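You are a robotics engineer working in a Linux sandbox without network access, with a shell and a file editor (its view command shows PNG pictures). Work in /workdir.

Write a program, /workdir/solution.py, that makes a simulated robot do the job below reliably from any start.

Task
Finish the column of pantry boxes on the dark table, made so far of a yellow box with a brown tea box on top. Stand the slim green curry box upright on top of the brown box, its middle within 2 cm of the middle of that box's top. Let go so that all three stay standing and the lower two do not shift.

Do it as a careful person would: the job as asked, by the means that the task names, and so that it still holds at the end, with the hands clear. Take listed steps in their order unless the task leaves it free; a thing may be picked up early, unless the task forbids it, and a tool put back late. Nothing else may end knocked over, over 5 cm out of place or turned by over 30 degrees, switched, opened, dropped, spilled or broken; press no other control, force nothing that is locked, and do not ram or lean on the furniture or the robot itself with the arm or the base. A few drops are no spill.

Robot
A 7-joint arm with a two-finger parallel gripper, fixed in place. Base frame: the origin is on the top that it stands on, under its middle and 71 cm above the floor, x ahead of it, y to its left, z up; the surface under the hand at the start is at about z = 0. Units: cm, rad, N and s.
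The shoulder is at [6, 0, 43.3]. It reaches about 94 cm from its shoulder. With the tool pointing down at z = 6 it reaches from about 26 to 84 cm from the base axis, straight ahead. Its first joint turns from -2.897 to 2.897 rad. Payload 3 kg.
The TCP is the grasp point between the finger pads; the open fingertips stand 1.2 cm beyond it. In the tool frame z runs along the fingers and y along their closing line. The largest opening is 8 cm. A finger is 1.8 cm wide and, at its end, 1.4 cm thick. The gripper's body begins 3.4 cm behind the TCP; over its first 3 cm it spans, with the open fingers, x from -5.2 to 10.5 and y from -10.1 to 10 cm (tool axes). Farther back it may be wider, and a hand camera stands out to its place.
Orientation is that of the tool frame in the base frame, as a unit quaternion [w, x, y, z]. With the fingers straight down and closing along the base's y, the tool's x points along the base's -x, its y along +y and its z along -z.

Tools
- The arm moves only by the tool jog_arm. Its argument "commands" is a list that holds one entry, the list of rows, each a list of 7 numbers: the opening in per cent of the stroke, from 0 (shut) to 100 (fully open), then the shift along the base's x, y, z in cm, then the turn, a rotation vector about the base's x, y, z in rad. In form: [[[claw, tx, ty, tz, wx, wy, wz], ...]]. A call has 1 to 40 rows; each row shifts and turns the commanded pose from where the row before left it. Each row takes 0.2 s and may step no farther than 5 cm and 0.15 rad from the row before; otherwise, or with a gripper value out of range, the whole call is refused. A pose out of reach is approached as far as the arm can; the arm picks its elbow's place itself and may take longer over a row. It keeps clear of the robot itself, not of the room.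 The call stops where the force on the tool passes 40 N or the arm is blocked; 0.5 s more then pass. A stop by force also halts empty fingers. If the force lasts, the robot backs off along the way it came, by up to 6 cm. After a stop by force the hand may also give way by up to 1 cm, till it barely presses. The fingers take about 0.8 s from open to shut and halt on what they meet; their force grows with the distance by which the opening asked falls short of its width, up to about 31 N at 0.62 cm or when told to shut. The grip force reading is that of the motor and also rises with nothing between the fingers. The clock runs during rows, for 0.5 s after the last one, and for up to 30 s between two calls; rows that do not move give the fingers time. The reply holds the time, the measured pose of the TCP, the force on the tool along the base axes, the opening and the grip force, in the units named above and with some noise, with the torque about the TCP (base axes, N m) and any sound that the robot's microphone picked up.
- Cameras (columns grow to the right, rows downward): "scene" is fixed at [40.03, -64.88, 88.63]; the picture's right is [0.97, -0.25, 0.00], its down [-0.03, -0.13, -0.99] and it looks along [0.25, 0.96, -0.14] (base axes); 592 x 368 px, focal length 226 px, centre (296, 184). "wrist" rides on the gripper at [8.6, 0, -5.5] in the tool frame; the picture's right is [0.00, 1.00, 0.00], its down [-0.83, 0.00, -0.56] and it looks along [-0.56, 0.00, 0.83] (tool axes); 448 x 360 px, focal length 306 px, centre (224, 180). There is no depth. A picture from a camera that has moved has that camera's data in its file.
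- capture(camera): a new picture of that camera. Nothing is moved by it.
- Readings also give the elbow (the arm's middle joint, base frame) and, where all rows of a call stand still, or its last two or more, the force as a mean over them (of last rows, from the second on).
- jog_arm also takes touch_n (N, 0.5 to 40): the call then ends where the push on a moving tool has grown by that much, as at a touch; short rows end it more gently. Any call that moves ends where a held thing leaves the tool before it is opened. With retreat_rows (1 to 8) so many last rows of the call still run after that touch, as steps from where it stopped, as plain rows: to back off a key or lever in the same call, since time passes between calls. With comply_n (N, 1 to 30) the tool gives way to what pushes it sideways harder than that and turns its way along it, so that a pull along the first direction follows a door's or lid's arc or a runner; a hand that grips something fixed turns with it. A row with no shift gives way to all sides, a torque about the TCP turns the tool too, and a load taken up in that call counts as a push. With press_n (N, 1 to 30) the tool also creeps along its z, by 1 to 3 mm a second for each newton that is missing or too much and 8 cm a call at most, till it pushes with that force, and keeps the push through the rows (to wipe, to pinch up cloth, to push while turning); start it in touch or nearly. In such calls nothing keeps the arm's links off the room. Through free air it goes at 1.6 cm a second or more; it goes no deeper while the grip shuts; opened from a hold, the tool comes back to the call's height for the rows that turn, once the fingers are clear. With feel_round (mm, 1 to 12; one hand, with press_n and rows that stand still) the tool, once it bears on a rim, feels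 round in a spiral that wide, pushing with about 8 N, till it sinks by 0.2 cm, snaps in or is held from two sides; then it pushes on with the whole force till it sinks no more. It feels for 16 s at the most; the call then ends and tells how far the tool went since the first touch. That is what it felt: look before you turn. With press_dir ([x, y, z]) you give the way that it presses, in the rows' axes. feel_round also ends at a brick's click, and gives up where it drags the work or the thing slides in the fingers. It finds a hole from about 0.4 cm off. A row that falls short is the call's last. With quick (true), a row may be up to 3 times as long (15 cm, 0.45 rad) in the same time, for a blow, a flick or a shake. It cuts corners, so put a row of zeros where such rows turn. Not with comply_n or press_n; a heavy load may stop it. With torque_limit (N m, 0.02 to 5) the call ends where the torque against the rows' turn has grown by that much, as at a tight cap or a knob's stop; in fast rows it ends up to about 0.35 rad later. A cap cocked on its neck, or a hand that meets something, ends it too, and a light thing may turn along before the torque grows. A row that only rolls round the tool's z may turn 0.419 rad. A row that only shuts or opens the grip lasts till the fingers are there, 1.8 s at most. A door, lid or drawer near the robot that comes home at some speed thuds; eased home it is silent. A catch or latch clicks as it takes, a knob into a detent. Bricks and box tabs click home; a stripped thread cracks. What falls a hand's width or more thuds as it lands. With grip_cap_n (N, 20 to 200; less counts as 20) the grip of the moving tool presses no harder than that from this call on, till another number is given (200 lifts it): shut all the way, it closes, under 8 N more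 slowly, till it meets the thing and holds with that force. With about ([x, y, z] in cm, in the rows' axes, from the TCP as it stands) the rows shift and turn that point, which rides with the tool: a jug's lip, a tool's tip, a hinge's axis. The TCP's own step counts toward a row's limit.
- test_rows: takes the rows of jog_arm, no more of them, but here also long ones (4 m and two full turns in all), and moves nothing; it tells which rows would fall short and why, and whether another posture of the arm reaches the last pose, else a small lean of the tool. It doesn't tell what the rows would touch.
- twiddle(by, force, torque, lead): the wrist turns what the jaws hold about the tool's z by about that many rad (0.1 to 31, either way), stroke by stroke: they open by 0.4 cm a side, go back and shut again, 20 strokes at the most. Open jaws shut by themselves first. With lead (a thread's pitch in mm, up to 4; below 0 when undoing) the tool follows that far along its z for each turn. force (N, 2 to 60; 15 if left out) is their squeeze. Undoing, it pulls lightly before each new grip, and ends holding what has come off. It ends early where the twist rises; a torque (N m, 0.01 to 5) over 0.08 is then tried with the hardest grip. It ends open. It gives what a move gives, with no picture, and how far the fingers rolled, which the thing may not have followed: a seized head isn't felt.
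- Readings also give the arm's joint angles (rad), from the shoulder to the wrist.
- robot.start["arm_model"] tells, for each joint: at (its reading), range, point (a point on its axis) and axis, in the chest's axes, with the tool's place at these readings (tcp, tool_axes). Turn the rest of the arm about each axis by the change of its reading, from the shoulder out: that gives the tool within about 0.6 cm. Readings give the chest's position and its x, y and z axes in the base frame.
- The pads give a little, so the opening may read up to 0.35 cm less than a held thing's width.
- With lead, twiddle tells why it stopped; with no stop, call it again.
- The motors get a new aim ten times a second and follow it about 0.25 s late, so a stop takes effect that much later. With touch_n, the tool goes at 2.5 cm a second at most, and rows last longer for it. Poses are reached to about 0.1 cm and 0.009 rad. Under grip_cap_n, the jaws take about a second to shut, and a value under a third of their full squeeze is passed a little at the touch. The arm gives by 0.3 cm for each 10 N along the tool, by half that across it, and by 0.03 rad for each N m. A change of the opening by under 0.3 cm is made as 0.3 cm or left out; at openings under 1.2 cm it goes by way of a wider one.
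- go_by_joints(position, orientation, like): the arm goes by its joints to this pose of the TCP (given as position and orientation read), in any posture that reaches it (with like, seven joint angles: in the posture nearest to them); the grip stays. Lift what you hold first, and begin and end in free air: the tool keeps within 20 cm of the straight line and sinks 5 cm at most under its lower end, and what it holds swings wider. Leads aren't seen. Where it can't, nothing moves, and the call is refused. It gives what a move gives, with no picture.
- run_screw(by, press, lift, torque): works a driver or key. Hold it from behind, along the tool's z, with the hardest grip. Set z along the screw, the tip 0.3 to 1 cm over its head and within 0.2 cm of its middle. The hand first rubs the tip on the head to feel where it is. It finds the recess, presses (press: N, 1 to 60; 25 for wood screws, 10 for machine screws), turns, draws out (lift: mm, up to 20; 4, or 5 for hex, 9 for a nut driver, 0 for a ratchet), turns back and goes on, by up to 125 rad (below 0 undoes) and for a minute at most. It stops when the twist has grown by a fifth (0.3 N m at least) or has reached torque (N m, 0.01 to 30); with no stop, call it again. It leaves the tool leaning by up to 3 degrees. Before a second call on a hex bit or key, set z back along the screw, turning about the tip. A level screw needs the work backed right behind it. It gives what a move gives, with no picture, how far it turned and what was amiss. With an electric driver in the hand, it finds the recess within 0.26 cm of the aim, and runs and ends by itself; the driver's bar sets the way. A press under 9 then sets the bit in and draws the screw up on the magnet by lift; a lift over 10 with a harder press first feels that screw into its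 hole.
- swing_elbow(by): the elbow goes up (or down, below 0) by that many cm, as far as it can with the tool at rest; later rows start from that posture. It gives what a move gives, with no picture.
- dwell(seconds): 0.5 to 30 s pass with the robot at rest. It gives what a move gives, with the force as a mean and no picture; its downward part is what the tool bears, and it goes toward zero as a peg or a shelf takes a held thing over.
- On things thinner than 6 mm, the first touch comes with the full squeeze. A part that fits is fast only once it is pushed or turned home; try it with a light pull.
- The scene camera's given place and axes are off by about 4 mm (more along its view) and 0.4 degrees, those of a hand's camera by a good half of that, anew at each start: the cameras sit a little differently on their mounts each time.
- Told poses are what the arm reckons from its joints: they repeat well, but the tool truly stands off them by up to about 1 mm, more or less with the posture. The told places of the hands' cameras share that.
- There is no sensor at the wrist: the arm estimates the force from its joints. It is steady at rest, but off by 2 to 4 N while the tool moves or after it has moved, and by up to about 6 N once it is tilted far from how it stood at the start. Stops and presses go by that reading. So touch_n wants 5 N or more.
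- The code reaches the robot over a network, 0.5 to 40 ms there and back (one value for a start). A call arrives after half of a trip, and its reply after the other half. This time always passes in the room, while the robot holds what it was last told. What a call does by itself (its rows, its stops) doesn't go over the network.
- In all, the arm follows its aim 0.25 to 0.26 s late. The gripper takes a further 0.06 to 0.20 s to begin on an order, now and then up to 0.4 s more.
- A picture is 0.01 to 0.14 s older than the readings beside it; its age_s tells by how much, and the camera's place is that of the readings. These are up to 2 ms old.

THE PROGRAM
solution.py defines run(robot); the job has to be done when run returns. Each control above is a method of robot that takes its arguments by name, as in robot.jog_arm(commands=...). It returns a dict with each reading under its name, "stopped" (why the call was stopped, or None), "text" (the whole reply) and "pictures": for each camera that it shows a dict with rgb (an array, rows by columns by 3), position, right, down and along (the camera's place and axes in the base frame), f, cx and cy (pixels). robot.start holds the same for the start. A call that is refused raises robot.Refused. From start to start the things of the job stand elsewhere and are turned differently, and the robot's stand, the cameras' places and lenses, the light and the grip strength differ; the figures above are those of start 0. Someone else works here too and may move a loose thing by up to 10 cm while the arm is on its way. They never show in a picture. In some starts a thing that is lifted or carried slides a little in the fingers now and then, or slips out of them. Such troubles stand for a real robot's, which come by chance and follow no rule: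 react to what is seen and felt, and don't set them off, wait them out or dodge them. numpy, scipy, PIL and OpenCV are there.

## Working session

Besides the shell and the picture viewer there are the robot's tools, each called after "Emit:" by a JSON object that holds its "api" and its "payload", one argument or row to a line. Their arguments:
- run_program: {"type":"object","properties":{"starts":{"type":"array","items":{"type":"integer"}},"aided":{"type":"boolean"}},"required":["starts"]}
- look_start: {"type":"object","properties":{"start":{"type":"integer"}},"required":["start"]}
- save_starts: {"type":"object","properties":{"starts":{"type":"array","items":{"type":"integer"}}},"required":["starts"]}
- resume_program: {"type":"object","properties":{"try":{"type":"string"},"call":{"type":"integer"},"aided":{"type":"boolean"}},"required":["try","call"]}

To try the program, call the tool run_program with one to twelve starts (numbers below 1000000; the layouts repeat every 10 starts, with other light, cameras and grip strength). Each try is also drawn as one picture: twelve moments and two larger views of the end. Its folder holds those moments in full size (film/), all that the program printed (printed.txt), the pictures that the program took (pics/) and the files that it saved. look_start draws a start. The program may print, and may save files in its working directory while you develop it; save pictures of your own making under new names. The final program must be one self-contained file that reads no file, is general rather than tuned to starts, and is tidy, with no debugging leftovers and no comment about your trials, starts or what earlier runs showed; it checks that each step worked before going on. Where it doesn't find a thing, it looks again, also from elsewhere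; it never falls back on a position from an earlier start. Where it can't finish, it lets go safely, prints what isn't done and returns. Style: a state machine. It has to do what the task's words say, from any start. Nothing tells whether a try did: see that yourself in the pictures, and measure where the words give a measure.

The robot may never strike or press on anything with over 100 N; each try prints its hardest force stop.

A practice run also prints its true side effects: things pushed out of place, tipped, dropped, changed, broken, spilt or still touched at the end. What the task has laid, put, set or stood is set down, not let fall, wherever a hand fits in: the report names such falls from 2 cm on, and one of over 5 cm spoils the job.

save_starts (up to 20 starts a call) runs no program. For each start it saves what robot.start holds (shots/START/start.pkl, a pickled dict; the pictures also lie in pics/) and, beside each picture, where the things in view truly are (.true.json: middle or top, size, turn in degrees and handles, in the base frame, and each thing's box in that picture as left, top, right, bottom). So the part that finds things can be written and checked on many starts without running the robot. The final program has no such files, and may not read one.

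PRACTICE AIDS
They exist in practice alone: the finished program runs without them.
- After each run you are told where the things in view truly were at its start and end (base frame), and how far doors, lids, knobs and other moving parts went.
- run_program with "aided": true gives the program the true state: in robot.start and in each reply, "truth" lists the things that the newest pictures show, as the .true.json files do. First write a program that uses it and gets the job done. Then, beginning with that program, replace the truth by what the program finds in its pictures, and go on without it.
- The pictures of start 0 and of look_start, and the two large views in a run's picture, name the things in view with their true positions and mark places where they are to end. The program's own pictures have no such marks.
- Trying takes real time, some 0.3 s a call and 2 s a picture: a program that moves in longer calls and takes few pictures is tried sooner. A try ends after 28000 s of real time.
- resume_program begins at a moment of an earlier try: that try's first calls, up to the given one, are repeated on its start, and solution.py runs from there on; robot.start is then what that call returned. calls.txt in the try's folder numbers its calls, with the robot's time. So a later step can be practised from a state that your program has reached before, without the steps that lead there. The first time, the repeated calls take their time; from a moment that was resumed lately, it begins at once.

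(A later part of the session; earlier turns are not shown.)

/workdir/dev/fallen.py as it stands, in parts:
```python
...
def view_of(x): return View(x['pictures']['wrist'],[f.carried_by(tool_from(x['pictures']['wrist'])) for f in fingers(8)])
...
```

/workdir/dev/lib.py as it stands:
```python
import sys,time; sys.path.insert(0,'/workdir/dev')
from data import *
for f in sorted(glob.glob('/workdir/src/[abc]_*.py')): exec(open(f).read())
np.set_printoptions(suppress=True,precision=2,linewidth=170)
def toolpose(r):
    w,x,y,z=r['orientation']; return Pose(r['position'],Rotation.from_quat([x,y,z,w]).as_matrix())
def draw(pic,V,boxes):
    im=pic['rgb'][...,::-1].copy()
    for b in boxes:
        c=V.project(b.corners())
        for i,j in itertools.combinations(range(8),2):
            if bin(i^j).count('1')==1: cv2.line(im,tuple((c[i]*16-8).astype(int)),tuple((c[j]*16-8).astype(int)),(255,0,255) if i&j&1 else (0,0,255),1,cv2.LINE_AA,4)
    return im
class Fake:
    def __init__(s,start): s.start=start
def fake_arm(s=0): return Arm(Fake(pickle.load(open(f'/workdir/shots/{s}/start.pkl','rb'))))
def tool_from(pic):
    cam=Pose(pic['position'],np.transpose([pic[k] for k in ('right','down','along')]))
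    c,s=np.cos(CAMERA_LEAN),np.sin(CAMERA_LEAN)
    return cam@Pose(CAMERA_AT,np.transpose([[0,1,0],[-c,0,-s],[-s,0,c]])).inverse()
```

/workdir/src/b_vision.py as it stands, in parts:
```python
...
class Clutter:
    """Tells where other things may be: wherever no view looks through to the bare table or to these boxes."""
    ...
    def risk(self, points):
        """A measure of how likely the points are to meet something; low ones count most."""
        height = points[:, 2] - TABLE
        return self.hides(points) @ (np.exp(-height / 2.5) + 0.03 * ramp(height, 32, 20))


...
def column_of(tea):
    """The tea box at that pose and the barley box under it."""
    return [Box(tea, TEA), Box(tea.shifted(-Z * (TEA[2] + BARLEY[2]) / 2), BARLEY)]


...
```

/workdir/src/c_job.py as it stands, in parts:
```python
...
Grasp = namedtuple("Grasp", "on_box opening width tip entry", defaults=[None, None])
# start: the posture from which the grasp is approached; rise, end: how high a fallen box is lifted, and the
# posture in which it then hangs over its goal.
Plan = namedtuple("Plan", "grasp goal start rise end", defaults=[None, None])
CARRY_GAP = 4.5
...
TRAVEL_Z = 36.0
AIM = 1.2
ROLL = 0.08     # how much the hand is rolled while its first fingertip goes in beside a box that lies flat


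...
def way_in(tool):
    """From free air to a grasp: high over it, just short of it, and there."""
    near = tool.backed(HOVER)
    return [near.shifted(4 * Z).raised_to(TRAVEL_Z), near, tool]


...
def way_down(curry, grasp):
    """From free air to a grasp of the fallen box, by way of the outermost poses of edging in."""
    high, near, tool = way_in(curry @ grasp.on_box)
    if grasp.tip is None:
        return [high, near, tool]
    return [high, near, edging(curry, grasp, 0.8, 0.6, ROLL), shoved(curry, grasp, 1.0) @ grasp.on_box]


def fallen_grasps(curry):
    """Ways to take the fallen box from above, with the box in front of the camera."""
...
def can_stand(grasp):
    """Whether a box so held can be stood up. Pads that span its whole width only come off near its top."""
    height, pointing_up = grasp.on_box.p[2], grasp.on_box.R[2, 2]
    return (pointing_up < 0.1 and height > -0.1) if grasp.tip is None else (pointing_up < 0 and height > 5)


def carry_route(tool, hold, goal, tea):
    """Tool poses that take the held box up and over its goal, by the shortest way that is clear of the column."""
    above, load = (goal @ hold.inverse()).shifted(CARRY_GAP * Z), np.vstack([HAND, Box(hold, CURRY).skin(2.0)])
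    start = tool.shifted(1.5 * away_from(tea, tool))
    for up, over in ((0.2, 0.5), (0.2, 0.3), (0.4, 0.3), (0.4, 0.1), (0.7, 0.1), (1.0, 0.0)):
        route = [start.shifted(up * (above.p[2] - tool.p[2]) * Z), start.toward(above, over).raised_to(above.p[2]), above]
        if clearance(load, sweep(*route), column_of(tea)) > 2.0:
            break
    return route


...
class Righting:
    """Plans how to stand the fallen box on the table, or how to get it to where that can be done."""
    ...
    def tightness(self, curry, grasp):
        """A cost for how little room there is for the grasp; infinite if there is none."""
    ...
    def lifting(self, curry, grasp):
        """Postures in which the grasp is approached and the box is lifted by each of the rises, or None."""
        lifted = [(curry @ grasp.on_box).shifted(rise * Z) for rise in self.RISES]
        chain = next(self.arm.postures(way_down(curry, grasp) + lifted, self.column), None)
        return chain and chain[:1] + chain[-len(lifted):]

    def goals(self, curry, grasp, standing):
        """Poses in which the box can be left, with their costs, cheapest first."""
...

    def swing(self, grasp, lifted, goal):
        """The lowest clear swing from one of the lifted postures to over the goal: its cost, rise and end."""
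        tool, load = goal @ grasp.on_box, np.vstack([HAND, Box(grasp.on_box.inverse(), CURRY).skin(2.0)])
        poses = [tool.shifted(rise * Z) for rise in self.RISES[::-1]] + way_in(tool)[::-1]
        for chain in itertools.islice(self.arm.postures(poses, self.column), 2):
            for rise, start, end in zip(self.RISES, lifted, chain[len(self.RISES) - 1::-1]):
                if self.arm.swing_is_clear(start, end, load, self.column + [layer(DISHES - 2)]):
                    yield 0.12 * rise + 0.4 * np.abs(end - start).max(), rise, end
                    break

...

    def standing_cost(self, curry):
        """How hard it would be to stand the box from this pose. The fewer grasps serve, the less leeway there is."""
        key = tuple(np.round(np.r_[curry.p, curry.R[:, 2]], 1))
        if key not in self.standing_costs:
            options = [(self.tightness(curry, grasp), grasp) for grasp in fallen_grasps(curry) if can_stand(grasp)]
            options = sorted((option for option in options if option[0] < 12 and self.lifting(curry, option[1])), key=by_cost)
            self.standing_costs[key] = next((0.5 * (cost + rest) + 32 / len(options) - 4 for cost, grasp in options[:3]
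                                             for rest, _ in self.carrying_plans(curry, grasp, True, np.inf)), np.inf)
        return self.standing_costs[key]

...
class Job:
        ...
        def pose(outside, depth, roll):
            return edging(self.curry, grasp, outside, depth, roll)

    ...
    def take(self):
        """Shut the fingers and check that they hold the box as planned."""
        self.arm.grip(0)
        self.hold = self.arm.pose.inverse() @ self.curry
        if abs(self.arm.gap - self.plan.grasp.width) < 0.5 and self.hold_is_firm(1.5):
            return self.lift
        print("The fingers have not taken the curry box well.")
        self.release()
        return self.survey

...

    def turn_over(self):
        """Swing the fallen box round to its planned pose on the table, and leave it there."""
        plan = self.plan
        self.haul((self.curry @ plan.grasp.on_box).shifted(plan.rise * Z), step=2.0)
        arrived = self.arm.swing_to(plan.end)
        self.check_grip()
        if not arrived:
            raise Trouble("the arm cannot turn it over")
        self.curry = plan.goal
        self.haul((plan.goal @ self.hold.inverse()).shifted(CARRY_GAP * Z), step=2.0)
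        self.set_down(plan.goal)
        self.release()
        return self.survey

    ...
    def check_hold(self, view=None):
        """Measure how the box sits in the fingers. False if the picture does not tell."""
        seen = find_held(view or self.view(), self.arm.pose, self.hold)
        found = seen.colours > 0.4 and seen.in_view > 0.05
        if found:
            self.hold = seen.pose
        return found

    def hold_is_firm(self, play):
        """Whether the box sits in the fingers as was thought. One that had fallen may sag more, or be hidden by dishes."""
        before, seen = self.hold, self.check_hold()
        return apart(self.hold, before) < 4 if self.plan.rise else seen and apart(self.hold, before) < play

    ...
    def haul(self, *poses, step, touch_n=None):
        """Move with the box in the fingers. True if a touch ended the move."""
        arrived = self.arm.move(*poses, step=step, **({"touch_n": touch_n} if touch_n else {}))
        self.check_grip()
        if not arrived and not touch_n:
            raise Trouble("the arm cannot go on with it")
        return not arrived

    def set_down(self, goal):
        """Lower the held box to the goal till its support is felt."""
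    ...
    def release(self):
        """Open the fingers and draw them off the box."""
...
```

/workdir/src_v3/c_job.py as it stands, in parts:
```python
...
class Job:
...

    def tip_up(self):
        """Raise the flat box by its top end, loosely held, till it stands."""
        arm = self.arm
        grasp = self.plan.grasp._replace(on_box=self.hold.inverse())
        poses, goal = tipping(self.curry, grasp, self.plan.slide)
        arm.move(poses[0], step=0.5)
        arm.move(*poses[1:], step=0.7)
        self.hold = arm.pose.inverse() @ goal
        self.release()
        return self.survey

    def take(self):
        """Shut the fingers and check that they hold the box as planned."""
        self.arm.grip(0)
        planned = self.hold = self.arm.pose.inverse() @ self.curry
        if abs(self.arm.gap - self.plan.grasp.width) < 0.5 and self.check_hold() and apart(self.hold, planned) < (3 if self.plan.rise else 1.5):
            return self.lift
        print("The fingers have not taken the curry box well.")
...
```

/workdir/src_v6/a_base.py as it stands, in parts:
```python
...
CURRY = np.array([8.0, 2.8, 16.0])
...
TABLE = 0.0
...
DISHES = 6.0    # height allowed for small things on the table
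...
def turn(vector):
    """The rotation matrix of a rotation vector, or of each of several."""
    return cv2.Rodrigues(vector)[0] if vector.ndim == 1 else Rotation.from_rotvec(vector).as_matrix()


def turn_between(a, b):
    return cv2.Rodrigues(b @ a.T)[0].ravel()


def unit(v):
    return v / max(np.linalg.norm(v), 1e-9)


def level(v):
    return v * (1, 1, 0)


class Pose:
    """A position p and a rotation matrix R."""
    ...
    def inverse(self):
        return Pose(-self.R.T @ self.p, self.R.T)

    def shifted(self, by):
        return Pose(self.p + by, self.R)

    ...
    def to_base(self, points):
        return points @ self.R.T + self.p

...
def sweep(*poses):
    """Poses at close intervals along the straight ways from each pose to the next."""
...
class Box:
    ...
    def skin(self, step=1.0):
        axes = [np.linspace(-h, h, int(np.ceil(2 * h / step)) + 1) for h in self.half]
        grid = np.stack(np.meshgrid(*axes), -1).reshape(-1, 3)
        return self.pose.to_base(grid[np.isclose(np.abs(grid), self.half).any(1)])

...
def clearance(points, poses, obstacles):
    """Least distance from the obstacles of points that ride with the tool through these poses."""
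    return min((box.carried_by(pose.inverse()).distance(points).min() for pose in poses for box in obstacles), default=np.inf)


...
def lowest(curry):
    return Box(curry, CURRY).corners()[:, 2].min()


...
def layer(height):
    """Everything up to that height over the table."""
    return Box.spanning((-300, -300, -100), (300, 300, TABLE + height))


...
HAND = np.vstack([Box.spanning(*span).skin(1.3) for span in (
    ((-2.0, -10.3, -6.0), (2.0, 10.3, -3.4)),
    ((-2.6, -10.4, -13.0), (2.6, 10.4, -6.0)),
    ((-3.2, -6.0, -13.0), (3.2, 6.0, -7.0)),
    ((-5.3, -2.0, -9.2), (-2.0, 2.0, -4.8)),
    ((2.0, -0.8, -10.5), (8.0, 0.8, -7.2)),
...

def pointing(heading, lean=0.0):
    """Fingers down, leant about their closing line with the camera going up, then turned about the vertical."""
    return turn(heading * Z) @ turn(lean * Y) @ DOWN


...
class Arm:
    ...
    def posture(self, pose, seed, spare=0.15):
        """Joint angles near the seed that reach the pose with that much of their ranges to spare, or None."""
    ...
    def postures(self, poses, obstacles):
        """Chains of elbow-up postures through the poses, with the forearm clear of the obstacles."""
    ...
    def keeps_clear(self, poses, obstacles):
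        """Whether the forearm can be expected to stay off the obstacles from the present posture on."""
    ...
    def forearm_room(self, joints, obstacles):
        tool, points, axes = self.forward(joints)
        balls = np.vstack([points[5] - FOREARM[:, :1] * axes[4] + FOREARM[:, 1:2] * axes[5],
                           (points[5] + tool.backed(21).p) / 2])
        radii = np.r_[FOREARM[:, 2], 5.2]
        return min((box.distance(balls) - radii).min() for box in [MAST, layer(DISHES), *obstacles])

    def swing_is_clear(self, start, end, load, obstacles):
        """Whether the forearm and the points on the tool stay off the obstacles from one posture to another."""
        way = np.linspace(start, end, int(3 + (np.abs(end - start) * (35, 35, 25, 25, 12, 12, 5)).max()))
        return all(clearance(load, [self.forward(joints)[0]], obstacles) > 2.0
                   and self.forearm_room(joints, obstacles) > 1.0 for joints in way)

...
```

```bash
cd /workdir; cat dev/replan.py dev/slips.py dev/fallen.py; python dev/slips.py 2>/dev/null | tail -40
```

```text
import sys
args=sys.argv[1:]; sys.argv=['x']
exec(open('/workdir/dev/fallen.py').read().split("if __name__")[0])
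def yaw_of(R): return round(np.degrees(np.arctan2(R[1,2],R[0,2])))
for a in args:
    d,k=(a.split(':')+['0'])[:2]; d='runs/'+d
    P=list(sets(d))[int(k)]
    T=[t_ for t_ in P[-1]['truth'] if t_['name'].startswith('curry')][0]
    V=[view_of(x) for x in P]; tea=find_column(V[0]).pose; rough=find_curry(V[0],tea).pose
    A=pickle.load(open(d+'/pics.pkl','rb')); n=[i for i,x in enumerate(A) if x.get('clock')==P[-1].get('clock')][-1]
    before=Clutter([view_of(x) for x in A[:n+1] if 'wrist' in x['pictures']])
    curry=find_fallen(V,tea,rough,before)
    print(a,T['centre'],T['tilt'],'err',curry.p-T['centre'],'top',curry.R[:,2],'front',curry.R[:,1],flush=True)
    t=time.time(); arm=fake_arm(8)
    if is_upright(curry): print('   upright',bool(plan_stacking(arm,curry,tea))); continue
    r=Righting(arm,curry,tea,Clutter(V,[Box(curry,CURRY)])); p=r.plan(7)
    if p: print('   ','STAND' if is_upright(p.goal) else f'lay{yaw_of(p.goal.R)}',p.goal.p,'grasp',p.grasp.on_box.p,p.grasp.on_box.R[:,2],'cam',p.grasp.on_box.R[2,0].round(1),'rise',p.rise,p.start,p.end,f'{time.time()-t:.0f}s',flush=True)
    else:
        q=r.push(); print('    NONE; push',q and (q[0][2].p,q[0][3].p,q[0][2].R[:,2],q[1]),f'{time.time()-t:.0f}s',flush=True)
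import glob,re,sys
for f in sorted(glob.glob('/workdir/runs/*/trace.txt')):
    L=open(f).read().split('\n'); state=None; drop=False
    for i,l in enumerate(L):
        if 'DROP' in l: drop=True
        m=re.match(r'(\w+) t=([\d.]+) tcp=(\[.*?\])',l)
        if not m: continue
        if m[1]=='back_off':
            if not drop and state[1] in('carry','place','lift'):
                nxt=next((x for x in L[i:] if re.match(r"  pic \d+ wrist \['",x)),'')
                ff=next((x for x in L[i:] if 'find_curry' in x),'')
                print(f.split('/')[3],state[1],state[3],'->',m[3],nxt[14:70] or ff[:70])
            drop=False
        state=m
import sys,pickle,glob,time,re
sys.path.insert(0,'/workdir/dev')
from lib import *
import lib
np.set_printoptions(suppress=True,precision=2,linewidth=170)
def view_of(x): return View(x['pictures']['wrist'],[f.carried_by(tool_from(x['pictures']['wrist'])) for f in fingers(8)])
def sets(d):
    P=pickle.load(open(d+'/pics.pkl','rb')); last=[]
    for l in open(d+'/trace.txt'):
        m=re.match(r'  pic (\d+) wrist',l)
        if m: last.append(int(m[1]))
        if 'find_fallen' in l: yield [P[i] for i in last[-3:]]
if __name__=='__main__':
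  for d in sys.argv[2:]:
   for P in list(sets(d))[:int(sys.argv[1])]:
    T=[t_ for t_ in P[-1]['truth'] if t_['name'].startswith('curry')][0]
    if T['tilt']<5: continue
    V=[view_of(x) for x in P]; tea=find_column(V[0]).pose; rough=find_curry(V[0],tea).pose
    t=time.time(); p=find_fallen(V,tea,rough,Clutter([]))
    print(d,T['centre'],'err',p.p-T['centre'],p.R[2],T['tilt'],round(time.time()-t,1),flush=True)
021_start207 carry [28.49 61.76 17.74] -> [28.92 63.03 26.89]  ['[26.8, 62.7, 8.0] yaw180.0 tilt0']
023_start211 carry [20.3  57.15 16.19] -> [22.41 59.07 32.76]    find_curry [14.33 64.46  8.  ] rot[ 0.  0. 84.] c0.51 e0.31 v0.72
023_start216 carry [18.52 61.22 16.25] -> [29.82 61.01 44.67]    find_curry [18.28 46.63  1.4 ] rot[-88. -23.  23.] c0.31 e0.24 v0.6
023_start218 place [30.16 60.85 44.56] -> [30.13 53.31 44.51]    find_curry [30.58 67.16  1.4 ] rot[-90.  -1.   1.] c0.72 e0.66 v0.1
023_start220 carry [11.73 65.4  16.2 ] -> [15.3  64.78 32.27]    find_curry [54.93 26.43  8.  ] rot[ 0.  0. -3.] c0.19 e0.23 v1.00
023_start221 place [29.14 61.02 44.97] -> [29.14 55.32 45.03]    find_curry [15.39 57.09  4.  ] rot[ -4. -90.  -4.] c0.63 e0.78 v0.9
023_start222 carry [25.95 75.32 16.23] -> [29.54 63.45 41.92]    find_curry [28.94 64.92  8.  ] rot[ 0.  0. -7.] c0.95 e0.85 v1.00
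030_start221 carry [20.69 57.12 16.17] -> [19.52 57.89 29.85] ['[9.8, 69.7, 2.7] yaw-118.0 tilt83']
030_start36 carry [18.69 61.27 16.24] -> [22.76 57.29 40.94]  ['[20.7, 45.9, 1.4] yaw-171.0 tilt90']
067_start220 lift [33.14 64.75  6.29] -> [33.28 65.31  9.63] ['[27.0, 65.3, 4.0] yaw89.0 tilt90']
067_start220 carry [21.91 66.31 16.18] -> [23.7  57.17 45.03]  ['[23.4, 69.6, 1.4] yaw180.0 tilt90']
070_start137 carry [28.37 61.91 17.22] -> [28.26 58.64 38.03]  ['[29.1, 59.2, 8.0] yaw179.0 tilt0']
070_start139 carry [31.19 68.49 16.15] -> [31.24 69.65 22.7 ] ['[31.4, 69.4, 8.0] yaw-178.0 tilt0']
070_start139 carry [31.44 69.81 16.16] -> [31.06 65.24 34.91]  ['[31.3, 66.1, 8.0] yaw-179.0 tilt0']
070_start140 carry [11.87 65.56 16.12] -> [16.98 59.58 41.44] ['[16.4, 60.2, 8.0] yaw-180.0 tilt0']
070_start140 carry [16.21 60.56 16.21] -> [19.19 57.04 40.34]  ['[19.0, 57.5, 8.0] yaw-179.0 tilt0']
073_start130 lift [17.57 64.99  2.04] -> [17.61 65.42  5.05] t ['[23.5, 65.1, 1.4] yaw-93.0 tilt90']
074_start160 carry [11.87 65.6  16.26] -> [22.31 53.66 45.  ] ['[20.4, 65.8, 1.4] yaw-178.0 tilt90']
```

```bash
cd /workdir; python - <<'E'
p='/workdir/src/c_job.py'; s=open(p).read()
def rep(a,b):
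    global s
    assert s.count(a)==1,a
    s=s.replace(a,b)
rep('''# start: the posture from which the grasp is approached; rise, end: how high a fallen box is lifted, and the
# posture in which it then hangs over its goal.''','''# start: the posture from which the grasp is approached; rise: how high a fallen box is lifted; end: the posture
# in which it then hangs over its goal, unless it is only tipped up.''')
rep('''AIM = 1.2
''','''AIM = 1.2
SKIM = 0.3      # how far over the table the foot of a box stays while it is tipped up
''')
rep('''def carry_route(''','''def tipping_route(curry, goal):
    """Poses of the box on its way from lying to standing. Its foot stays at the table, which catches it if it sags."""
    return [pose.shifted((TABLE + SKIM - lowest(pose)) * Z) for pose in sweep(curry, goal)[1:]]


def carry_route(''')
old=s[s.index("    def swing(self, grasp, lifted, goal):"):s.index("    def standing_cost(")]
new='''    def swings(self, grasp, lifted, goal):
        """Plans for the lowest clear swing from one of the lifted postures to over the goal, with their costs."""
        tool, load = goal @ grasp.on_box, laden_hand(grasp.on_box.inverse())
        poses = [tool.shifted(rise * Z) for rise in self.RISES[::-1]] + way_in(tool)[::-1]
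        for chain in itertools.islice(self.arm.postures(poses, self.column), 2):
            for rise, start, end in zip(self.RISES, lifted[1:], chain[len(self.RISES) - 1::-1]):
                if self.arm.swing_is_clear(start, end, load, self.column + [layer(DISHES - 2)]):
                    yield 0.12 * rise + 0.4 * np.abs(end - start).max(), Plan(grasp, goal, lifted[0], rise, end)
                    break

    def tippings(self, curry, grasp, goal):
        """A plan, if there is one, to raise the held end of the flat box till it stands at the goal; with its cost."""
        if np.linalg.norm(level(goal.p - curry.p)) > 16 or np.linalg.norm(turn_between(curry.R, goal.R)) > 2.0:
            return
        way, load = [pose @ grasp.on_box for pose in tipping_route(curry, goal)], laden_hand(grasp.on_box.inverse())
        if clearance(load, way, self.column) > 2.0 and clearance(HAND, way, [layer(0)]) > 0.4:
            poses = way_down(curry, grasp) + way[1::2] + way_in(way[-1])[::-1]
            for chain in itertools.islice(self.arm.postures(poses, self.column), 1):
                yield 2 + 0.5 * max(self.clutter.risk(pose.to_base(load)) for pose in way), Plan(grasp, goal, chain[0], SKIM)

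    def carrying_plans(self, curry, grasp, standing, bound):
        """Ever cheaper plans under the bound that stand the box or lay it elsewhere, with their costs."""
        lifted = self.lifting(curry, grasp)
        for goal_cost, goal in self.goals(curry, grasp, standing) if lifted else []:
            if goal_cost + 2.5 > bound:
                break
            if not standing:
                goal_cost += self.standing_cost(goal)
            plans = self.tippings(curry, grasp, goal) if standing and grasp.tip is not None else self.swings(grasp, lifted, goal)
            for cost, plan in plans if goal_cost + 2 < bound else []:
                if goal_cost + cost < bound:
                    bound = goal_cost + cost
                    yield bound, plan

'''
rep(old,new)
rep('''    above, load = (goal @ hold.inverse()).shifted(CARRY_GAP * Z), np.vstack([HAND, Box(hold, CURRY).skin(2.0)])
''','''    above, load = (goal @ hold.inverse()).shifted(CARRY_GAP * Z), laden_hand(hold)
''')
rep('''        if abs(self.arm.gap - self.plan.grasp.width) < 0.5 and self.hold_is_firm(1.5):
            return self.lift
''','''        if abs(self.arm.gap - self.plan.grasp.width) < 0.5 and self.hold_is_firm(1.5):
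            return self.tip_up if self.plan.rise == SKIM else self.lift
''')
rep('''    def turn_over(self):
''','''    def tip_up(self):
        """Raise the held end of the flat box till it stands on the table, and leave it there."""
        arm, goal = self.arm, self.plan.goal
        for stages_left in (3, 2, 1):
            route = [pose @ self.hold.inverse() for pose in tipping_route(arm.pose @ self.hold, goal)]
            if not arm.keeps_clear(route, column_of(self.tea)):
                print("The arm cannot tip the curry box up this way.")
                return self.put_back
            self.haul(*route[:1 + len(route) // stages_left], step=1.5)
            self.check_hold()
        self.curry = goal
        self.set_down(goal)
        self.release()
        return self.survey

    def turn_over(self):
''')
open(p,'w').write(s)
p='/workdir/src/a_base.py'; s=open(p).read()
rep('''def pointing(''','''def laden_hand(hold):
    return np.vstack([HAND, Box(hold, CURRY).skin(2.0)])


def pointing(''')
open(p,'w').write(s)
E
cat > /tmp/rp.sh <<'E'
cd /workdir; export OMP_NUM_THREADS=1
python dev/replan.py 074_start160:0 074_start160:1 074_start160:2 074_start160:3 074_start160:4 073_start130:1 073_start130:2 > /tmp/rp1.txt 2>&1 &
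python dev/replan.py 073_start130:3 073_start130:4 073_start130:5 073_start130:6 073_start130:7 073_start130:8 073_start130:10 > /tmp/rp2.txt 2>&1; wait; cat /tmp/rp1.txt /tmp/rp2.txt | cut -c1-200
E
time sh /tmp/rp.sh
```

```text
074_start160:0 [20.4, 65.8, 1.4] 90 err [-0.03  0.    0.  ] top [-0.03  1.    0.  ] front [ 0.  0. -1.]
    lay32 [16.  66.   1.4] grasp [ 0.   -0.69 -0.56] [ 0.    0.97 -0.26] cam -1.0 rise 9.0 [ 1.37  0.66  0.01  1.25 -0.06  1.49 -0.21] [1.36 0.9  0.03 1.52 0.21 0.91 0.68] 16s
074_start160:1 [16.0, 66.0, 1.4] 90 err [ 0.02 -0.01  0.  ] top [0.85 0.53 0.  ] front [ 0.  0. -1.]
    STAND [26. 70.  8.] grasp [-0.   -0.69  6.24] [-0.    0.97 -0.26] cam 1.0 rise 0.3 [ 1.27  0.77  0.03  1.07  0.16  1.49 -2.43] None 4s
074_start160:2 [22.8, 70.7, 1.4] 90 err [-0.02 -0.03  0.  ] top [ 0.85  0.53 -0.  ] front [-0.  0. -1.]
    lay62 [16.  64.   1.4] grasp [ 0.   -0.69  3.96] [0.   0.97 0.26] cam 1.0 rise 9.0 [ 1.36  0.58 -0.02  1.48 -0.22  0.91 -2.23] [ 1.95  0.97 -0.55  1.74  0.84  0.4  -3.32] 57s
074_start160:3 [21.8, 66.2, 1.4] 90 err [ 0.   -0.07  0.  ] top [-1.   -0.02 -0.  ] front [ 0. -0. -1.]
    STAND [22. 66.  8.] grasp [ 0.   -0.79  6.62] [ 0.    0.87 -0.5 ] cam -0.9 rise 0.3 [ 1.64  0.42 -0.05  1.71 -0.58  1.09 -1.27] None 9s
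074_start160:4 [21.7, 67.1, 1.4] 90 err [ 0.06 -0.03  0.  ] top [-1.    0.06 -0.  ] front [ 0. -0. -1.]
    STAND [22. 74.  8.] grasp [ 0.   -0.79  6.62] [ 0.    0.87 -0.5 ] cam -0.9 rise 0.3 [ 1.64  0.5  -0.04  1.59 -0.55  1.16 -1.24] None 45s
073_start130:1 [10.4, 56.1, 1.4] 90 err [ 0.01 -0.01  0.  ] top [-0.17 -0.99 -0.  ] front [ 0. -0.  1.]
    lay-160 [18.  64.   1.4] grasp [-0.    0.79 -3.22] [-0.   -0.87  0.5 ] cam 0.9 rise 9.0 [1.46 0.66 0.02 1.25 0.03 1.76 0.07] [1.21 1.02 0.04 1.3  0.39 1.19 0.67] 45s
073_start130:2 [17.8, 69.5, 1.4] 90 err [0.03 0.03 0.  ] top [-0.94 -0.35 -0.  ] front [-0. -0.  1.]
    lay50 [18.  64.   1.4] grasp [ 0.    0.69 -0.56] [ 0.   -0.97 -0.26] cam -1.0 rise 9.0 [ 1.48  0.47 -0.02  1.63 -0.28  0.94 -1.88] [1.34 0.88 0.02 1.56 0.13 0.94 0.4 ] 55s
073_start130:3 [27.5, 68.1, 1.4] 90 err [-0.04  0.04  0.  ] top [ 1.    0.03 -0.  ] front [ 0. -0.  1.]
    lay31 [18.  64.   1.4] grasp [0.   0.69 2.84] [ 0.   -0.97 -0.26] cam -1.0 rise 9.0 [ 1.57  0.86 -0.71  1.12  0.74  1.51  0.86] [ 1.81  1.08 -0.66  1.42  0.87  1.15  0.32] 65s
073_start130:4 [15.3, 68.2, 1.4] 90 err [ 0.1  -0.01  0.  ] top [1.   0.02 0.  ] front [-0. -0.  1.]
    STAND [22. 74.  8.] grasp [0.   0.79 6.62] [ 0.   -0.87 -0.5 ] cam -0.9 rise 0.3 [1.14 0.72 0.05 1.2  0.44 1.45 1.06] None 7s
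073_start130:5 [30.6, 60.6, 1.4] 90 err [0.03 0.   0.  ] top [ 0.99 -0.17  0.  ] front [0. 0. 1.]
    lay140 [22.  66.   1.4] grasp [0.   0.79 3.22] [ 0.   -0.87 -0.5 ] cam -0.9 rise 35.0 [ 1.47  0.7  -0.71  1.4   0.86  1.56  0.81] [ 1.51  0.73 -0.03  1.13 -0.4   1.59 -0.9 ] 57s
073_start130:6 [14.3, 73.3, 1.4] 90 err [0.05 0.01 0.  ] top [-0.08  1.    0.  ] front [ 0. -0.  1.]
    lay-175 [20.  74.   1.4] grasp [ 0.    0.69 -3.96] [ 0.   -0.97 -0.26] cam -1.0 rise 9.0 [ 1.46  0.82  0.01  0.98 -0.05  1.6  -0.18] [ 1.4   1.11 -0.03  1.18 -0.31  0.81 -1.63] 64s
073_start130:7 [14.1, 69.7, 1.4] 90 err [0.02 0.04 0.  ] top [-1.   -0.09 -0.  ] front [-0.  0.  1.]
    lay-175 [24.  66.   1.4] grasp [ 0.    0.69 -0.56] [ 0.   -0.97 -0.26] cam -1.0 rise 16.0 [ 1.54  0.51 -0.02  1.55 -0.29  1.06 -1.57] [ 1.96  0.89 -0.71  1.7   0.45  0.68 -2.1 ] 11s
073_start130:8 [23.7, 63.8, 1.4] 90 err [0.08 0.04 0.  ] top [ 1. -0.  0.] front [-0. -0.  1.]
    lay30 [18.  64.   1.4] grasp [-0.    0.79 -6.62] [-0.   -0.87  0.5 ] cam 0.9 rise 9.0 [ 1.6   0.37 -0.04  1.8  -0.59  1.06 -1.26] [ 1.59  0.7  -0.12  1.99 -1.18  0.39 -1.05] 24s
073_start130:10 [19.9, 68.2, 1.4] 90 err [ 0.09 -0.01  0.  ] top [-1.    0.04 -0.  ] front [-0.  0.  1.]
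    STAND [14. 68.  8.] grasp [0.   0.79 6.62] [ 0.   -0.87 -0.5 ] cam -0.9 rise 0.3 [ 1.66  0.52 -0.04  1.55 -0.54  1.18 -1.24] None 37s
real	5m51.945s
user	10m19.240s
sys	0m7.603s
```

```bash
cd /workdir; cat > dev/mkcases.py <<'E'
import sys
args=sys.argv[1:]; sys.argv=['x']
exec(open('/workdir/dev/fallen.py').read().split("if __name__")[0])
import os; os.makedirs('/tmp/cases',exist_ok=True)
for d in args:
    L=open(f'runs/{d}/trace.txt').read().split('\n'); A=pickle.load(open(f'runs/{d}/pics.pkl','rb')); last=[]; k=0; tea=None
    for l in L:
        m=re.match(r'  pic (\d+) wrist',l)
        if m: last.append(int(m[1]))
        m=re.match(r'   find_column \[(.*?)\] rot\[(.*?)\] c([-\d.]+) e([\d.]+) v([\d.]+)',l)
        if m and float(m[3])>0.4 and float(m[5])>0.8: tea=(np.array(m[1].split(),float),turn(np.radians(np.array(m[2].split(),float))))
        m=re.match(r'   find_fallen \[(.*?)\] top\[(.*?)\] front\[(.*?)\]',l)
        if m:
            p,z,y=(np.array(x.split(),float) for x in m.groups()); z=unit(z); x=unit(np.cross(y,z)); R=np.c_[x,np.cross(z,x),z]
            if z[2]<0.99: pickle.dump(dict(p=p,R=R,tea=tea,pics=[A[i] for i in last[-3:]]),open(f'/tmp/cases/{d}:{k}','wb'))
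            k+=1
E
python dev/mkcases.py 074_start160 073_start130 072_start153 071_start130 071_start144 071_start145 071_start146 071_start147 071_start148 071_start150 071_start151 071_start155; ls /tmp/cases | tr '\n' ' '
cat > dev/caselib.py <<'E'
import sys
args=sys.argv[1:]; sys.argv=['x']
exec(open('/workdir/dev/fallen.py').read().split("if __name__")[0])
def yaw_of(R): return round(np.degrees(np.arctan2(R[1,2],R[0,2])))
def case(a):
    c=pickle.load(open('/tmp/cases/'+a,'rb')); curry=Pose(c['p'],c['R']); tea=Pose(*c['tea'])
    return Righting(fake_arm(8),curry,tea,Clutter([view_of(x) for x in c['pics']],[Box(curry,CURRY)]))
E
cat > /tmp/w.py <<'E'
exec(open('/workdir/dev/caselib.py').read())
r=case(args[0]); curry=r.curry; arm=r.arm
print([(round(c,1),s[:2]) for c,s in r.spots])
for g in fallen_grasps(curry):
    if not can_stand(g) or g.entry<2 or g.tip[1]<0: continue
    t=r.tightness(curry,g); L=t<np.inf and r.lifting(curry,g)
    print('grasp',g.on_box.p,g.on_box.R[:,2],'cam',g.on_box.R[2,0].round(1),'tight',round(t,1),L and L[0])
    if not L: continue
    for c,goal in r.goals(curry,g,True):
        if np.linalg.norm(level(goal.p - curry.p)) > 16 or np.linalg.norm(turn_between(curry.R, goal.R)) > 2.0: continue
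        way, load = [pose @ g.on_box for pose in tipping_route(curry, goal)], laden_hand(g.on_box.inverse())
        poses = way_down(curry, g) + way[1::2] + way_in(way[-1])[::-1]
        n=max([k for k in (5,7,9,len(poses)-3,len(poses)-1,len(poses)) if next(arm.postures(poses[:k],r.column),None)]+[0])
        print('   ',round(c,1),goal.p[:2],round(np.degrees(np.arctan2(goal.R[1,0],goal.R[0,0]))),'col',round(clearance(load, way, r.column),1),'tab',round(clearance(HAND, way, [layer(0)]),1),'risk',round(max(r.clutter.risk(pose.to_base(load)) for pose in way),1),'ik',n,len(poses))
E
time OMP_NUM_THREADS=1 python /tmp/w.py 074_start160:3
```

```text
071_start130:0 071_start130:1 071_start130:2 071_start130:3 071_start130:4 071_start130:5 071_start144:0 071_start144:1 071_start144:2 071_start144:3 071_start144:4 071_start145:0 071_start146:0 071_start146:1 071_start146:2 071_start146:3 071_start146:4 071_start148:1 071_start148:2 071_start148:3 071_start148:4 071_start150:0 071_start150:1 071_start150:2 071_start150:3 071_start150:4 071_start151:0 071_start151:1 071_start151:2 071_start155:1 072_start153:0 073_start130:0 073_start130:1 073_start130:10 073_start130:2 073_start130:3 073_start130:4 073_start130:5 073_start130:6 073_start130:7 073_start130:8 073_start130:9 074_start160:0 074_start160:1 074_start160:2 074_start160:3 074_start160:4 [(np.float64(0.0), array([16., 64.])), (np.float64(0.8), array([22., 66.])), (np.float64(1.3), array([18., 70.])), (np.float64(1.3), array([12., 60.])), (np.float64(1.9), array([22., 74.])), (np.float64(2.3), array([10., 66.])), (np.float64(2.4), array([26., 70.]))]
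grasp [ 0.   -0.69  6.24] [ 0.    0.97 -0.26] cam -1.0 tight -1.3 [ 1.52  0.41 -0.02  1.71 -0.3   1.02 -1.5 ]
    0.9 [16. 64.] 150 col 2.8 tab 4.9 risk 1.0 ik 9 15
    1.3 [16. 64.] 120 col 2.4 tab 4.9 risk 1.4 ik 9 15
    2.3 [22. 66.] 150 col 2.9 tab 4.9 risk 1.8 ik 7 15
    2.4 [18. 70.] 150 col 3.5 tab 4.9 risk 0.9 ik 7 15
    2.6 [12. 60.] 150 col 1.9 tab 4.9 risk 1.7 ik 9 16
    2.8 [18. 70.] 120 col 3.5 tab 4.9 risk 2.1 ik 9 15
    3.0 [18. 70.] 90 col 3.5 tab 4.9 risk 3.1 ik 9 14
    3.3 [10. 66.] 120 col 3.5 tab 4.9 risk 1.4 ik 9 16
    3.4 [22. 66.] 120 col 2.8 tab 4.9 risk 6.0 ik 9 14
    3.7 [22. 74.] 150 col 3.6 tab 4.9 risk 3.0 ik 7 16
    3.9 [10. 66.] 150 col 3.6 tab 4.9 risk 1.4 ik 9 16
    4.5 [22. 74.] 120 col 3.7 tab 4.9 risk 5.9 ik 7 15
    5.5 [22. 74.] 90 col 3.8 tab 4.9 risk 9.5 ik 9 15
    5.6 [22. 74.] 60 col 3.8 tab 4.9 risk 9.5 ik 5 15
    5.9 [26. 70.] 150 col 3.3 tab 4.9 risk 8.4 ik 7 15
    9.6 [26. 70.] 120 col 3.3 tab 4.9 risk 20.8 ik 7 15
    12.1 [26. 70.] 90 col 3.2 tab 4.9 risk 29.0 ik 5 14
grasp [ 0.   -0.79  6.62] [ 0.    0.87 -0.5 ] cam -0.9 tight 0.1 [ 1.64  0.42 -0.05  1.71 -0.58  1.09 -1.27]
    0.9 [16. 64.] 150 col 2.8 tab 5.7 risk 3.7 ik 9 15
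    0.9 [16. 64.] 120 col 2.5 tab 6.0 risk 3.3 ik 9 15
    2.0 [22. 66.] 150 col 2.9 tab 5.7 risk 3.2 ik 9 15
    2.4 [18. 70.] 150 col 4.0 tab 5.7 risk 3.6 ik 9 15
    2.4 [12. 60.] 150 col 2.2 tab 5.5 risk 4.1 ik 9 16
    2.4 [18. 70.] 120 col 4.2 tab 6.0 risk 3.3 ik 9 15
    2.5 [22. 66.] 120 col 2.8 tab 6.1 risk 2.8 ik 9 14
    2.5 [18. 70.] 90 col 4.3 tab 6.2 risk 3.1 ik 11 14
    3.2 [10. 66.] 120 col 4.4 tab 5.8 risk 4.0 ik 9 16
    3.3 [22. 74.] 150 col 4.3 tab 5.6 risk 3.6 ik 7 16
    3.6 [22. 74.] 120 col 4.5 tab 5.9 risk 3.1 ik 9 15
    3.9 [10. 66.] 150 col 4.2 tab 5.5 risk 3.7 ik 9 16
    4.2 [22. 74.] 90 col 4.8 tab 6.1 risk 4.9 ik 9 15
    4.3 [22. 74.] 60 col 4.7 tab 5.9 risk 5.0 ik 15 15
    5.1 [26. 70.] 150 col 3.5 tab 5.7 risk 5.9 ik 9 15
    7.5 [26. 70.] 120 col 3.6 tab 6.0 risk 14.0 ik 9 15
    8.5 [26. 70.] 60 col 1.8 tab 6.0 risk 17.1 ik 5 15
    9.2 [26. 70.] 90 col 3.6 tab 6.2 risk 19.6 ik 9 14
grasp [ 0.   -0.78  7.01] [ 0.    0.71 -0.71] cam -0.7 tight 3.1 [ 1.74  0.47 -0.07  1.69 -0.81  1.21 -1.09]
    0.8 [16. 64.] 120 col 2.3 tab 4.3 risk 8.5 ik 12 15
    0.9 [16. 64.] 150 col 3.1 tab 4.1 risk 9.6 ik 12 15
    1.7 [22. 66.] 150 col 2.8 tab 4.2 risk 9.0 ik 9 15
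    1.8 [22. 66.] 120 col 2.9 tab 4.4 risk 7.5 ik 11 14
    2.1 [18. 70.] 90 col 4.9 tab 4.4 risk 8.0 ik 14 14
    2.1 [18. 70.] 120 col 4.6 tab 4.3 risk 8.5 ik 9 15
    2.2 [18. 70.] 150 col 4.4 tab 4.1 risk 9.1 ik 9 15
    2.4 [12. 60.] 150 col 2.1 tab 3.9 risk 11.0 ik 13 16
    2.9 [22. 74.] 120 col 5.1 tab 4.2 risk 8.2 ik 9 15
    2.9 [22. 74.] 150 col 4.8 tab 4.0 risk 9.0 ik 9 16
    3.1 [22. 74.] 60 col 5.8 tab 4.2 risk 7.9 ik 15 15
    3.1 [22. 74.] 90 col 5.7 tab 4.3 risk 7.7 ik 9 15
    3.2 [10. 66.] 120 col 5.3 tab 4.1 risk 10.1 ik 13 16
    4.0 [10. 66.] 150 col 4.8 tab 3.9 risk 10.5 ik 9 16
    4.2 [26. 70.] 150 col 3.5 tab 4.1 risk 8.0 ik 9 15
    5.4 [26. 70.] 120 col 3.8 tab 4.3 risk 7.1 ik 9 15
    6.0 [26. 70.] 60 col 2.4 tab 4.3 risk 9.0 ik 15 15
    6.2 [26. 70.] 90 col 4.0 tab 4.4 risk 9.8 ik 11 14
grasp [ 0.   -0.68  7.39] [ 0.    0.5  -0.87] cam -0.5 tight inf False
grasp [ 0.   -0.48  7.73] [ 0.    0.26 -0.97] cam -0.3 tight inf False
grasp [ 0.   -0.78  7.01] [-0.    0.71 -0.71] cam 0.7 tight inf False
grasp [-0.   -0.79  6.62] [-0.    0.87 -0.5 ] cam 0.9 tight 3.5 [ 1.64  0.42 -0.05  1.71 -0.58  1.09  1.87]
    0.9 [16. 64.] 150 col 2.8 tab 3.8 risk 5.5 ik 9 15
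    0.9 [16. 64.] 120 col 2.5 tab 4.0 risk 4.7 ik 9 15
    2.2 [22. 66.] 150 col 2.9 tab 3.9 risk 5.0 ik 9 15
    2.4 [18. 70.] 150 col 4.0 tab 3.8 risk 5.7 ik 9 15
    2.4 [12. 60.] 150 col 2.2 tab 3.5 risk 5.7 ik 9 16
    2.4 [18. 70.] 120 col 4.2 tab 4.0 risk 3.9 ik 9 15
    2.5 [18. 70.] 90 col 4.3 tab 4.2 risk 3.9 ik 11 14
    3.1 [22. 66.] 120 col 2.8 tab 4.2 risk 5.0 ik 9 14
    3.2 [10. 66.] 120 col 4.4 tab 3.7 risk 5.3 ik 9 16
    3.5 [22. 74.] 150 col 4.3 tab 3.6 risk 5.5 ik 7 16
    3.5 [22. 74.] 60 col 4.7 tab 3.9 risk 4.5 ik 9 15
    3.9 [10. 66.] 150 col 4.2 tab 3.5 risk 5.4 ik 9 16
    3.9 [22. 74.] 90 col 4.8 tab 4.0 risk 4.1 ik 9 15
    4.2 [22. 74.] 120 col 4.5 tab 3.9 risk 5.0 ik 9 15
    5.9 [26. 70.] 150 col 3.5 tab 3.8 risk 8.6 ik 9 15
    6.8 [26. 70.] 60 col 1.8 tab 4.0 risk 11.5 ik 5 15
    7.5 [26. 70.] 120 col 3.6 tab 4.0 risk 14.0 ik 9 15
    8.1 [26. 70.] 90 col 3.6 tab 4.2 risk 16.1 ik 9 14
grasp [-0.   -0.69  6.24] [-0.    0.97 -0.26] cam 1.0 tight -0.2 [ 1.53  0.41 -0.02  1.71 -0.3   1.02  1.64]
    0.9 [16. 64.] 150 col 2.8 tab 6.3 risk 1.0 ik 9 15
    1.3 [16. 64.] 120 col 2.4 tab 6.6 risk 1.5 ik 9 15
    2.4 [18. 70.] 150 col 3.5 tab 6.3 risk 0.9 ik 7 15
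    2.6 [12. 60.] 150 col 1.9 tab 6.2 risk 1.7 ik 9 16
    2.8 [22. 66.] 150 col 2.9 tab 6.4 risk 3.4 ik 7 15
    3.0 [18. 70.] 120 col 3.5 tab 6.6 risk 2.8 ik 9 15
    3.0 [18. 70.] 90 col 3.5 tab 6.9 risk 3.0 ik 5 14
    3.3 [10. 66.] 120 col 3.5 tab 6.5 risk 1.3 ik 9 16
    3.9 [10. 66.] 150 col 3.6 tab 6.2 risk 1.3 ik 9 16
    4.1 [22. 74.] 150 col 3.6 tab 6.2 risk 4.5 ik 7 16
    4.5 [22. 74.] 60 col 3.8 tab 6.5 risk 5.9 ik 5 15
    4.5 [22. 66.] 120 col 2.8 tab 6.7 risk 9.5 ik 9 14
    5.5 [22. 74.] 90 col 3.8 tab 6.8 risk 9.5 ik 9 15
    5.6 [22. 74.] 120 col 3.7 tab 6.5 risk 9.5 ik 7 15
    7.1 [26. 70.] 150 col 3.3 tab 6.3 risk 12.4 ik 7 15
    9.3 [26. 70.] 120 col 3.3 tab 6.6 risk 20.1 ik 7 15
    10.4 [26. 70.] 90 col 3.2 tab 6.9 risk 23.7 ik 5 14
real	0m8.571s
user	0m8.455s
sys	0m0.116s
```

```bash
cd /workdir; grep PLAN runs/074_start160/trace.txt | sed -n 4p | tr -s ' '; cat > /tmp/w2.py <<'E'
exec(open('/workdir/dev/caselib.py').read())
r=case(args[0]); curry=r.curry; arm=r.arm
g=[g for g in fallen_grasps(curry) if can_stand(g) and g.entry>2 and g.on_box.R[2,0]>0.95][0]
for spot,yaw in (((22,66),90),((18,70),90),((16,64),120)):
    goal=Pose((*spot,8),turn(Z*np.radians(yaw)))
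    way=[pose @ g.on_box for pose in tipping_route(curry, goal)]
    poses = way_down(curry, g) + way[1::2] + way_in(way[-1])[::-1]
    for j0 in arm.postures(poses[:4],r.column):
        j=j0[-1]; print('seed',spot,yaw)
        for pose in poses[4:]:
            j=arm.posture(pose,j)
            if j is None: print('  none'); break
            print('  ',pose.p,pose.R[:,2],j,round(arm.forearm_room(j,r.column),1))
E
time OMP_NUM_THREADS=1 python /tmp/w2.py 074_start160:3
```

```text
 PLAN (([-0. , -0.69, 6.24]), ([-0. , 0.97, -0.26]), ([ 0.9, -4. , 1.2]), 'goal', ([22., 66., 8.]), ([0., 0., 1.]), ([ 1., -0., 0.]), 16.0, ([ 1.53, 0.41, -0.02, 1.71, -0.3 , 1.02, 1.64]), ([ 1.12, 0.81, 0.66, 1.65, -1.69, 1.74, -0.79]))
seed (22, 66) 90
   [15.9  66.    5.52] [ 0.04  0.   -1.  ] [ 1.25  0.98  0.18  1.62 -0.35  0.57  1.63] 1.4
   [16.53 66.    8.38] [-0.19  0.   -0.98] [ 1.09  0.95  0.33  1.62 -0.15  0.65  1.39] -0.3
   [17.44 66.   10.83] [-0.4  -0.   -0.92] [0.96 0.97 0.43 1.57 0.05 0.79 1.19] 0.8
   [18.56 66.01 12.75] [-0.59 -0.   -0.8 ] [0.87 1.02 0.49 1.47 0.2  0.98 1.05] 1.7
   [19.86 66.01 14.05] [-0.76 -0.   -0.65] [0.8  1.11 0.53 1.33 0.32 1.19 0.96] 2.4
   [21.26 66.   14.66] [-0.88 -0.   -0.47] [0.77 1.26 0.56 1.12 0.4  1.42 0.93] 5.0
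   [22.69 66.   14.54] [-0.97  0.   -0.26] [0.79 1.48 0.57 0.78 0.5  1.69 0.96] 7.4
   [22.69 66.   14.54] [-0.97  0.   -0.26] [0.79 1.48 0.57 0.78 0.5  1.69 0.96] 7.4
  none
seed (22, 66) 90
   [15.9  66.    5.52] [ 0.04  0.   -1.  ] [ 1.1   1.02  0.36  1.6  -0.6   0.63  1.77] 0.7
   [16.53 66.    8.38] [-0.19  0.   -0.98] [ 0.91  1.02  0.53  1.61 -0.43  0.69  1.55] -0.8
   [17.44 66.   10.83] [-0.4  -0.   -0.92] [ 0.79  1.05  0.63  1.56 -0.22  0.81  1.34] 0.2
   [18.56 66.01 12.75] [-0.59 -0.   -0.8 ] [ 0.71  1.11  0.7   1.47 -0.06  0.97  1.19] 0.9
   [19.86 66.01 14.05] [-0.76 -0.   -0.65] [0.66 1.21 0.75 1.33 0.07 1.16 1.09] 2.1
   [21.26 66.   14.66] [-0.88 -0.   -0.47] [0.65 1.34 0.77 1.13 0.18 1.38 1.03] 4.9
   [22.69 66.   14.54] [-0.97  0.   -0.26] [0.72 1.53 0.77 0.8  0.3  1.65 1.02] 7.2
   [22.69 66.   14.54] [-0.97  0.   -0.26] [0.72 1.53 0.77 0.8  0.3  1.65 1.02] 7.2
  none
seed (18, 70) 90
   [15.33 66.54  5.31] [ 0.05  0.   -1.  ] [ 1.28  0.99  0.17  1.6  -0.35  0.58  1.65] 2.3
   [15.37 67.07  8.02] [-0.16  0.   -0.99] [ 1.14  0.97  0.31  1.58 -0.16  0.66  1.43] 1.2
   [15.64 67.6  10.38] [-0.36 -0.   -0.93] [1.03 0.99 0.4  1.52 0.03 0.78 1.25] 1.7
   [16.11 68.14 12.3 ] [-0.54 -0.   -0.84] [0.95 1.04 0.47 1.42 0.18 0.94 1.11] 3.1
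   [16.75 68.67 13.69] [-0.71 -0.   -0.71] [0.89 1.12 0.51 1.28 0.29 1.13 1.03] 3.6
   [17.49 69.21 14.5 ] [-0.84 -0.   -0.54] [0.87 1.25 0.54 1.09 0.39 1.33 0.99] 4.3
   [18.29 69.74 14.69] [-0.93 -0.   -0.36] [0.89 1.45 0.56 0.78 0.48 1.57 1.  ] 6.0
  none
seed (18, 70) 90
   [15.33 66.54  5.31] [ 0.05  0.   -1.  ] [ 1.12  1.03  0.34  1.57 -0.6   0.64  1.79] 1.6
   [15.37 67.07  8.02] [-0.16  0.   -0.99] [ 0.96  1.04  0.51  1.56 -0.45  0.7   1.59] 0.5
   [15.64 67.6  10.38] [-0.36 -0.   -0.93] [ 0.86  1.07  0.61  1.52 -0.26  0.8   1.4 ] 1.3
   [16.11 68.14 12.3 ] [-0.54 -0.   -0.84] [ 0.79  1.13  0.68  1.42 -0.09  0.93  1.25] 2.4
   [16.75 68.67 13.69] [-0.71 -0.   -0.71] [0.75 1.22 0.73 1.29 0.04 1.1  1.15] 2.9
   [17.49 69.21 14.5 ] [-0.84 -0.   -0.54] [0.75 1.34 0.76 1.1  0.15 1.3  1.09] 4.0
   [18.29 69.74 14.69] [-0.93 -0.   -0.36] [0.81 1.5  0.77 0.8  0.27 1.54 1.06] 5.6
  none
seed (16, 64) 120
   [15.09 65.5   5.26] [ 0.07 -0.04 -1.  ] [ 1.28  0.98  0.18  1.61 -0.39  0.62  1.63] 2.5
   [14.86 65.08  7.92] [-0.12 -0.09 -0.99] [ 1.15  0.95  0.3   1.6  -0.23  0.74  1.39] 1.7
   [14.83 64.75 10.27] [-0.29 -0.15 -0.94] [ 1.07  0.96  0.37  1.53 -0.07  0.92  1.19] 2.7
   [14.98 64.51 12.2 ] [-0.46 -0.22 -0.86] [1.01 1.01 0.42 1.42 0.05 1.12 1.04] 4.5
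   [15.28 64.35 13.65] [-0.6  -0.29 -0.75] [0.98 1.1  0.45 1.24 0.13 1.36 0.94] 5.9
   [15.68 64.28 14.54] [-0.71 -0.36 -0.6 ] [0.98 1.25 0.47 0.98 0.19 1.63 0.88] 6.9
  none
seed (16, 64) 120
   [15.09 65.5   5.26] [ 0.07 -0.04 -1.  ] [ 1.12  1.02  0.36  1.59 -0.63  0.68  1.76] 1.8
   [14.86 65.08  7.92] [-0.12 -0.09 -0.99] [ 0.98  1.02  0.5   1.58 -0.48  0.79  1.53] 1.1
   [14.83 64.75 10.27] [-0.29 -0.15 -0.94] [ 0.9   1.04  0.58  1.53 -0.32  0.94  1.32] 2.2
   [14.98 64.51 12.2 ] [-0.46 -0.22 -0.86] [ 0.85  1.09  0.63  1.41 -0.18  1.13  1.16] 4.1
   [15.28 64.35 13.65] [-0.6  -0.29 -0.75] [ 0.84  1.17  0.66  1.24 -0.08  1.36  1.04] 5.5
   [15.68 64.28 14.54] [-0.71 -0.36 -0.6 ] [ 0.88  1.31  0.68  0.98 -0.    1.62  0.96] 6.6
  none
real	0m1.288s
user	0m1.170s
sys	0m0.121s
```

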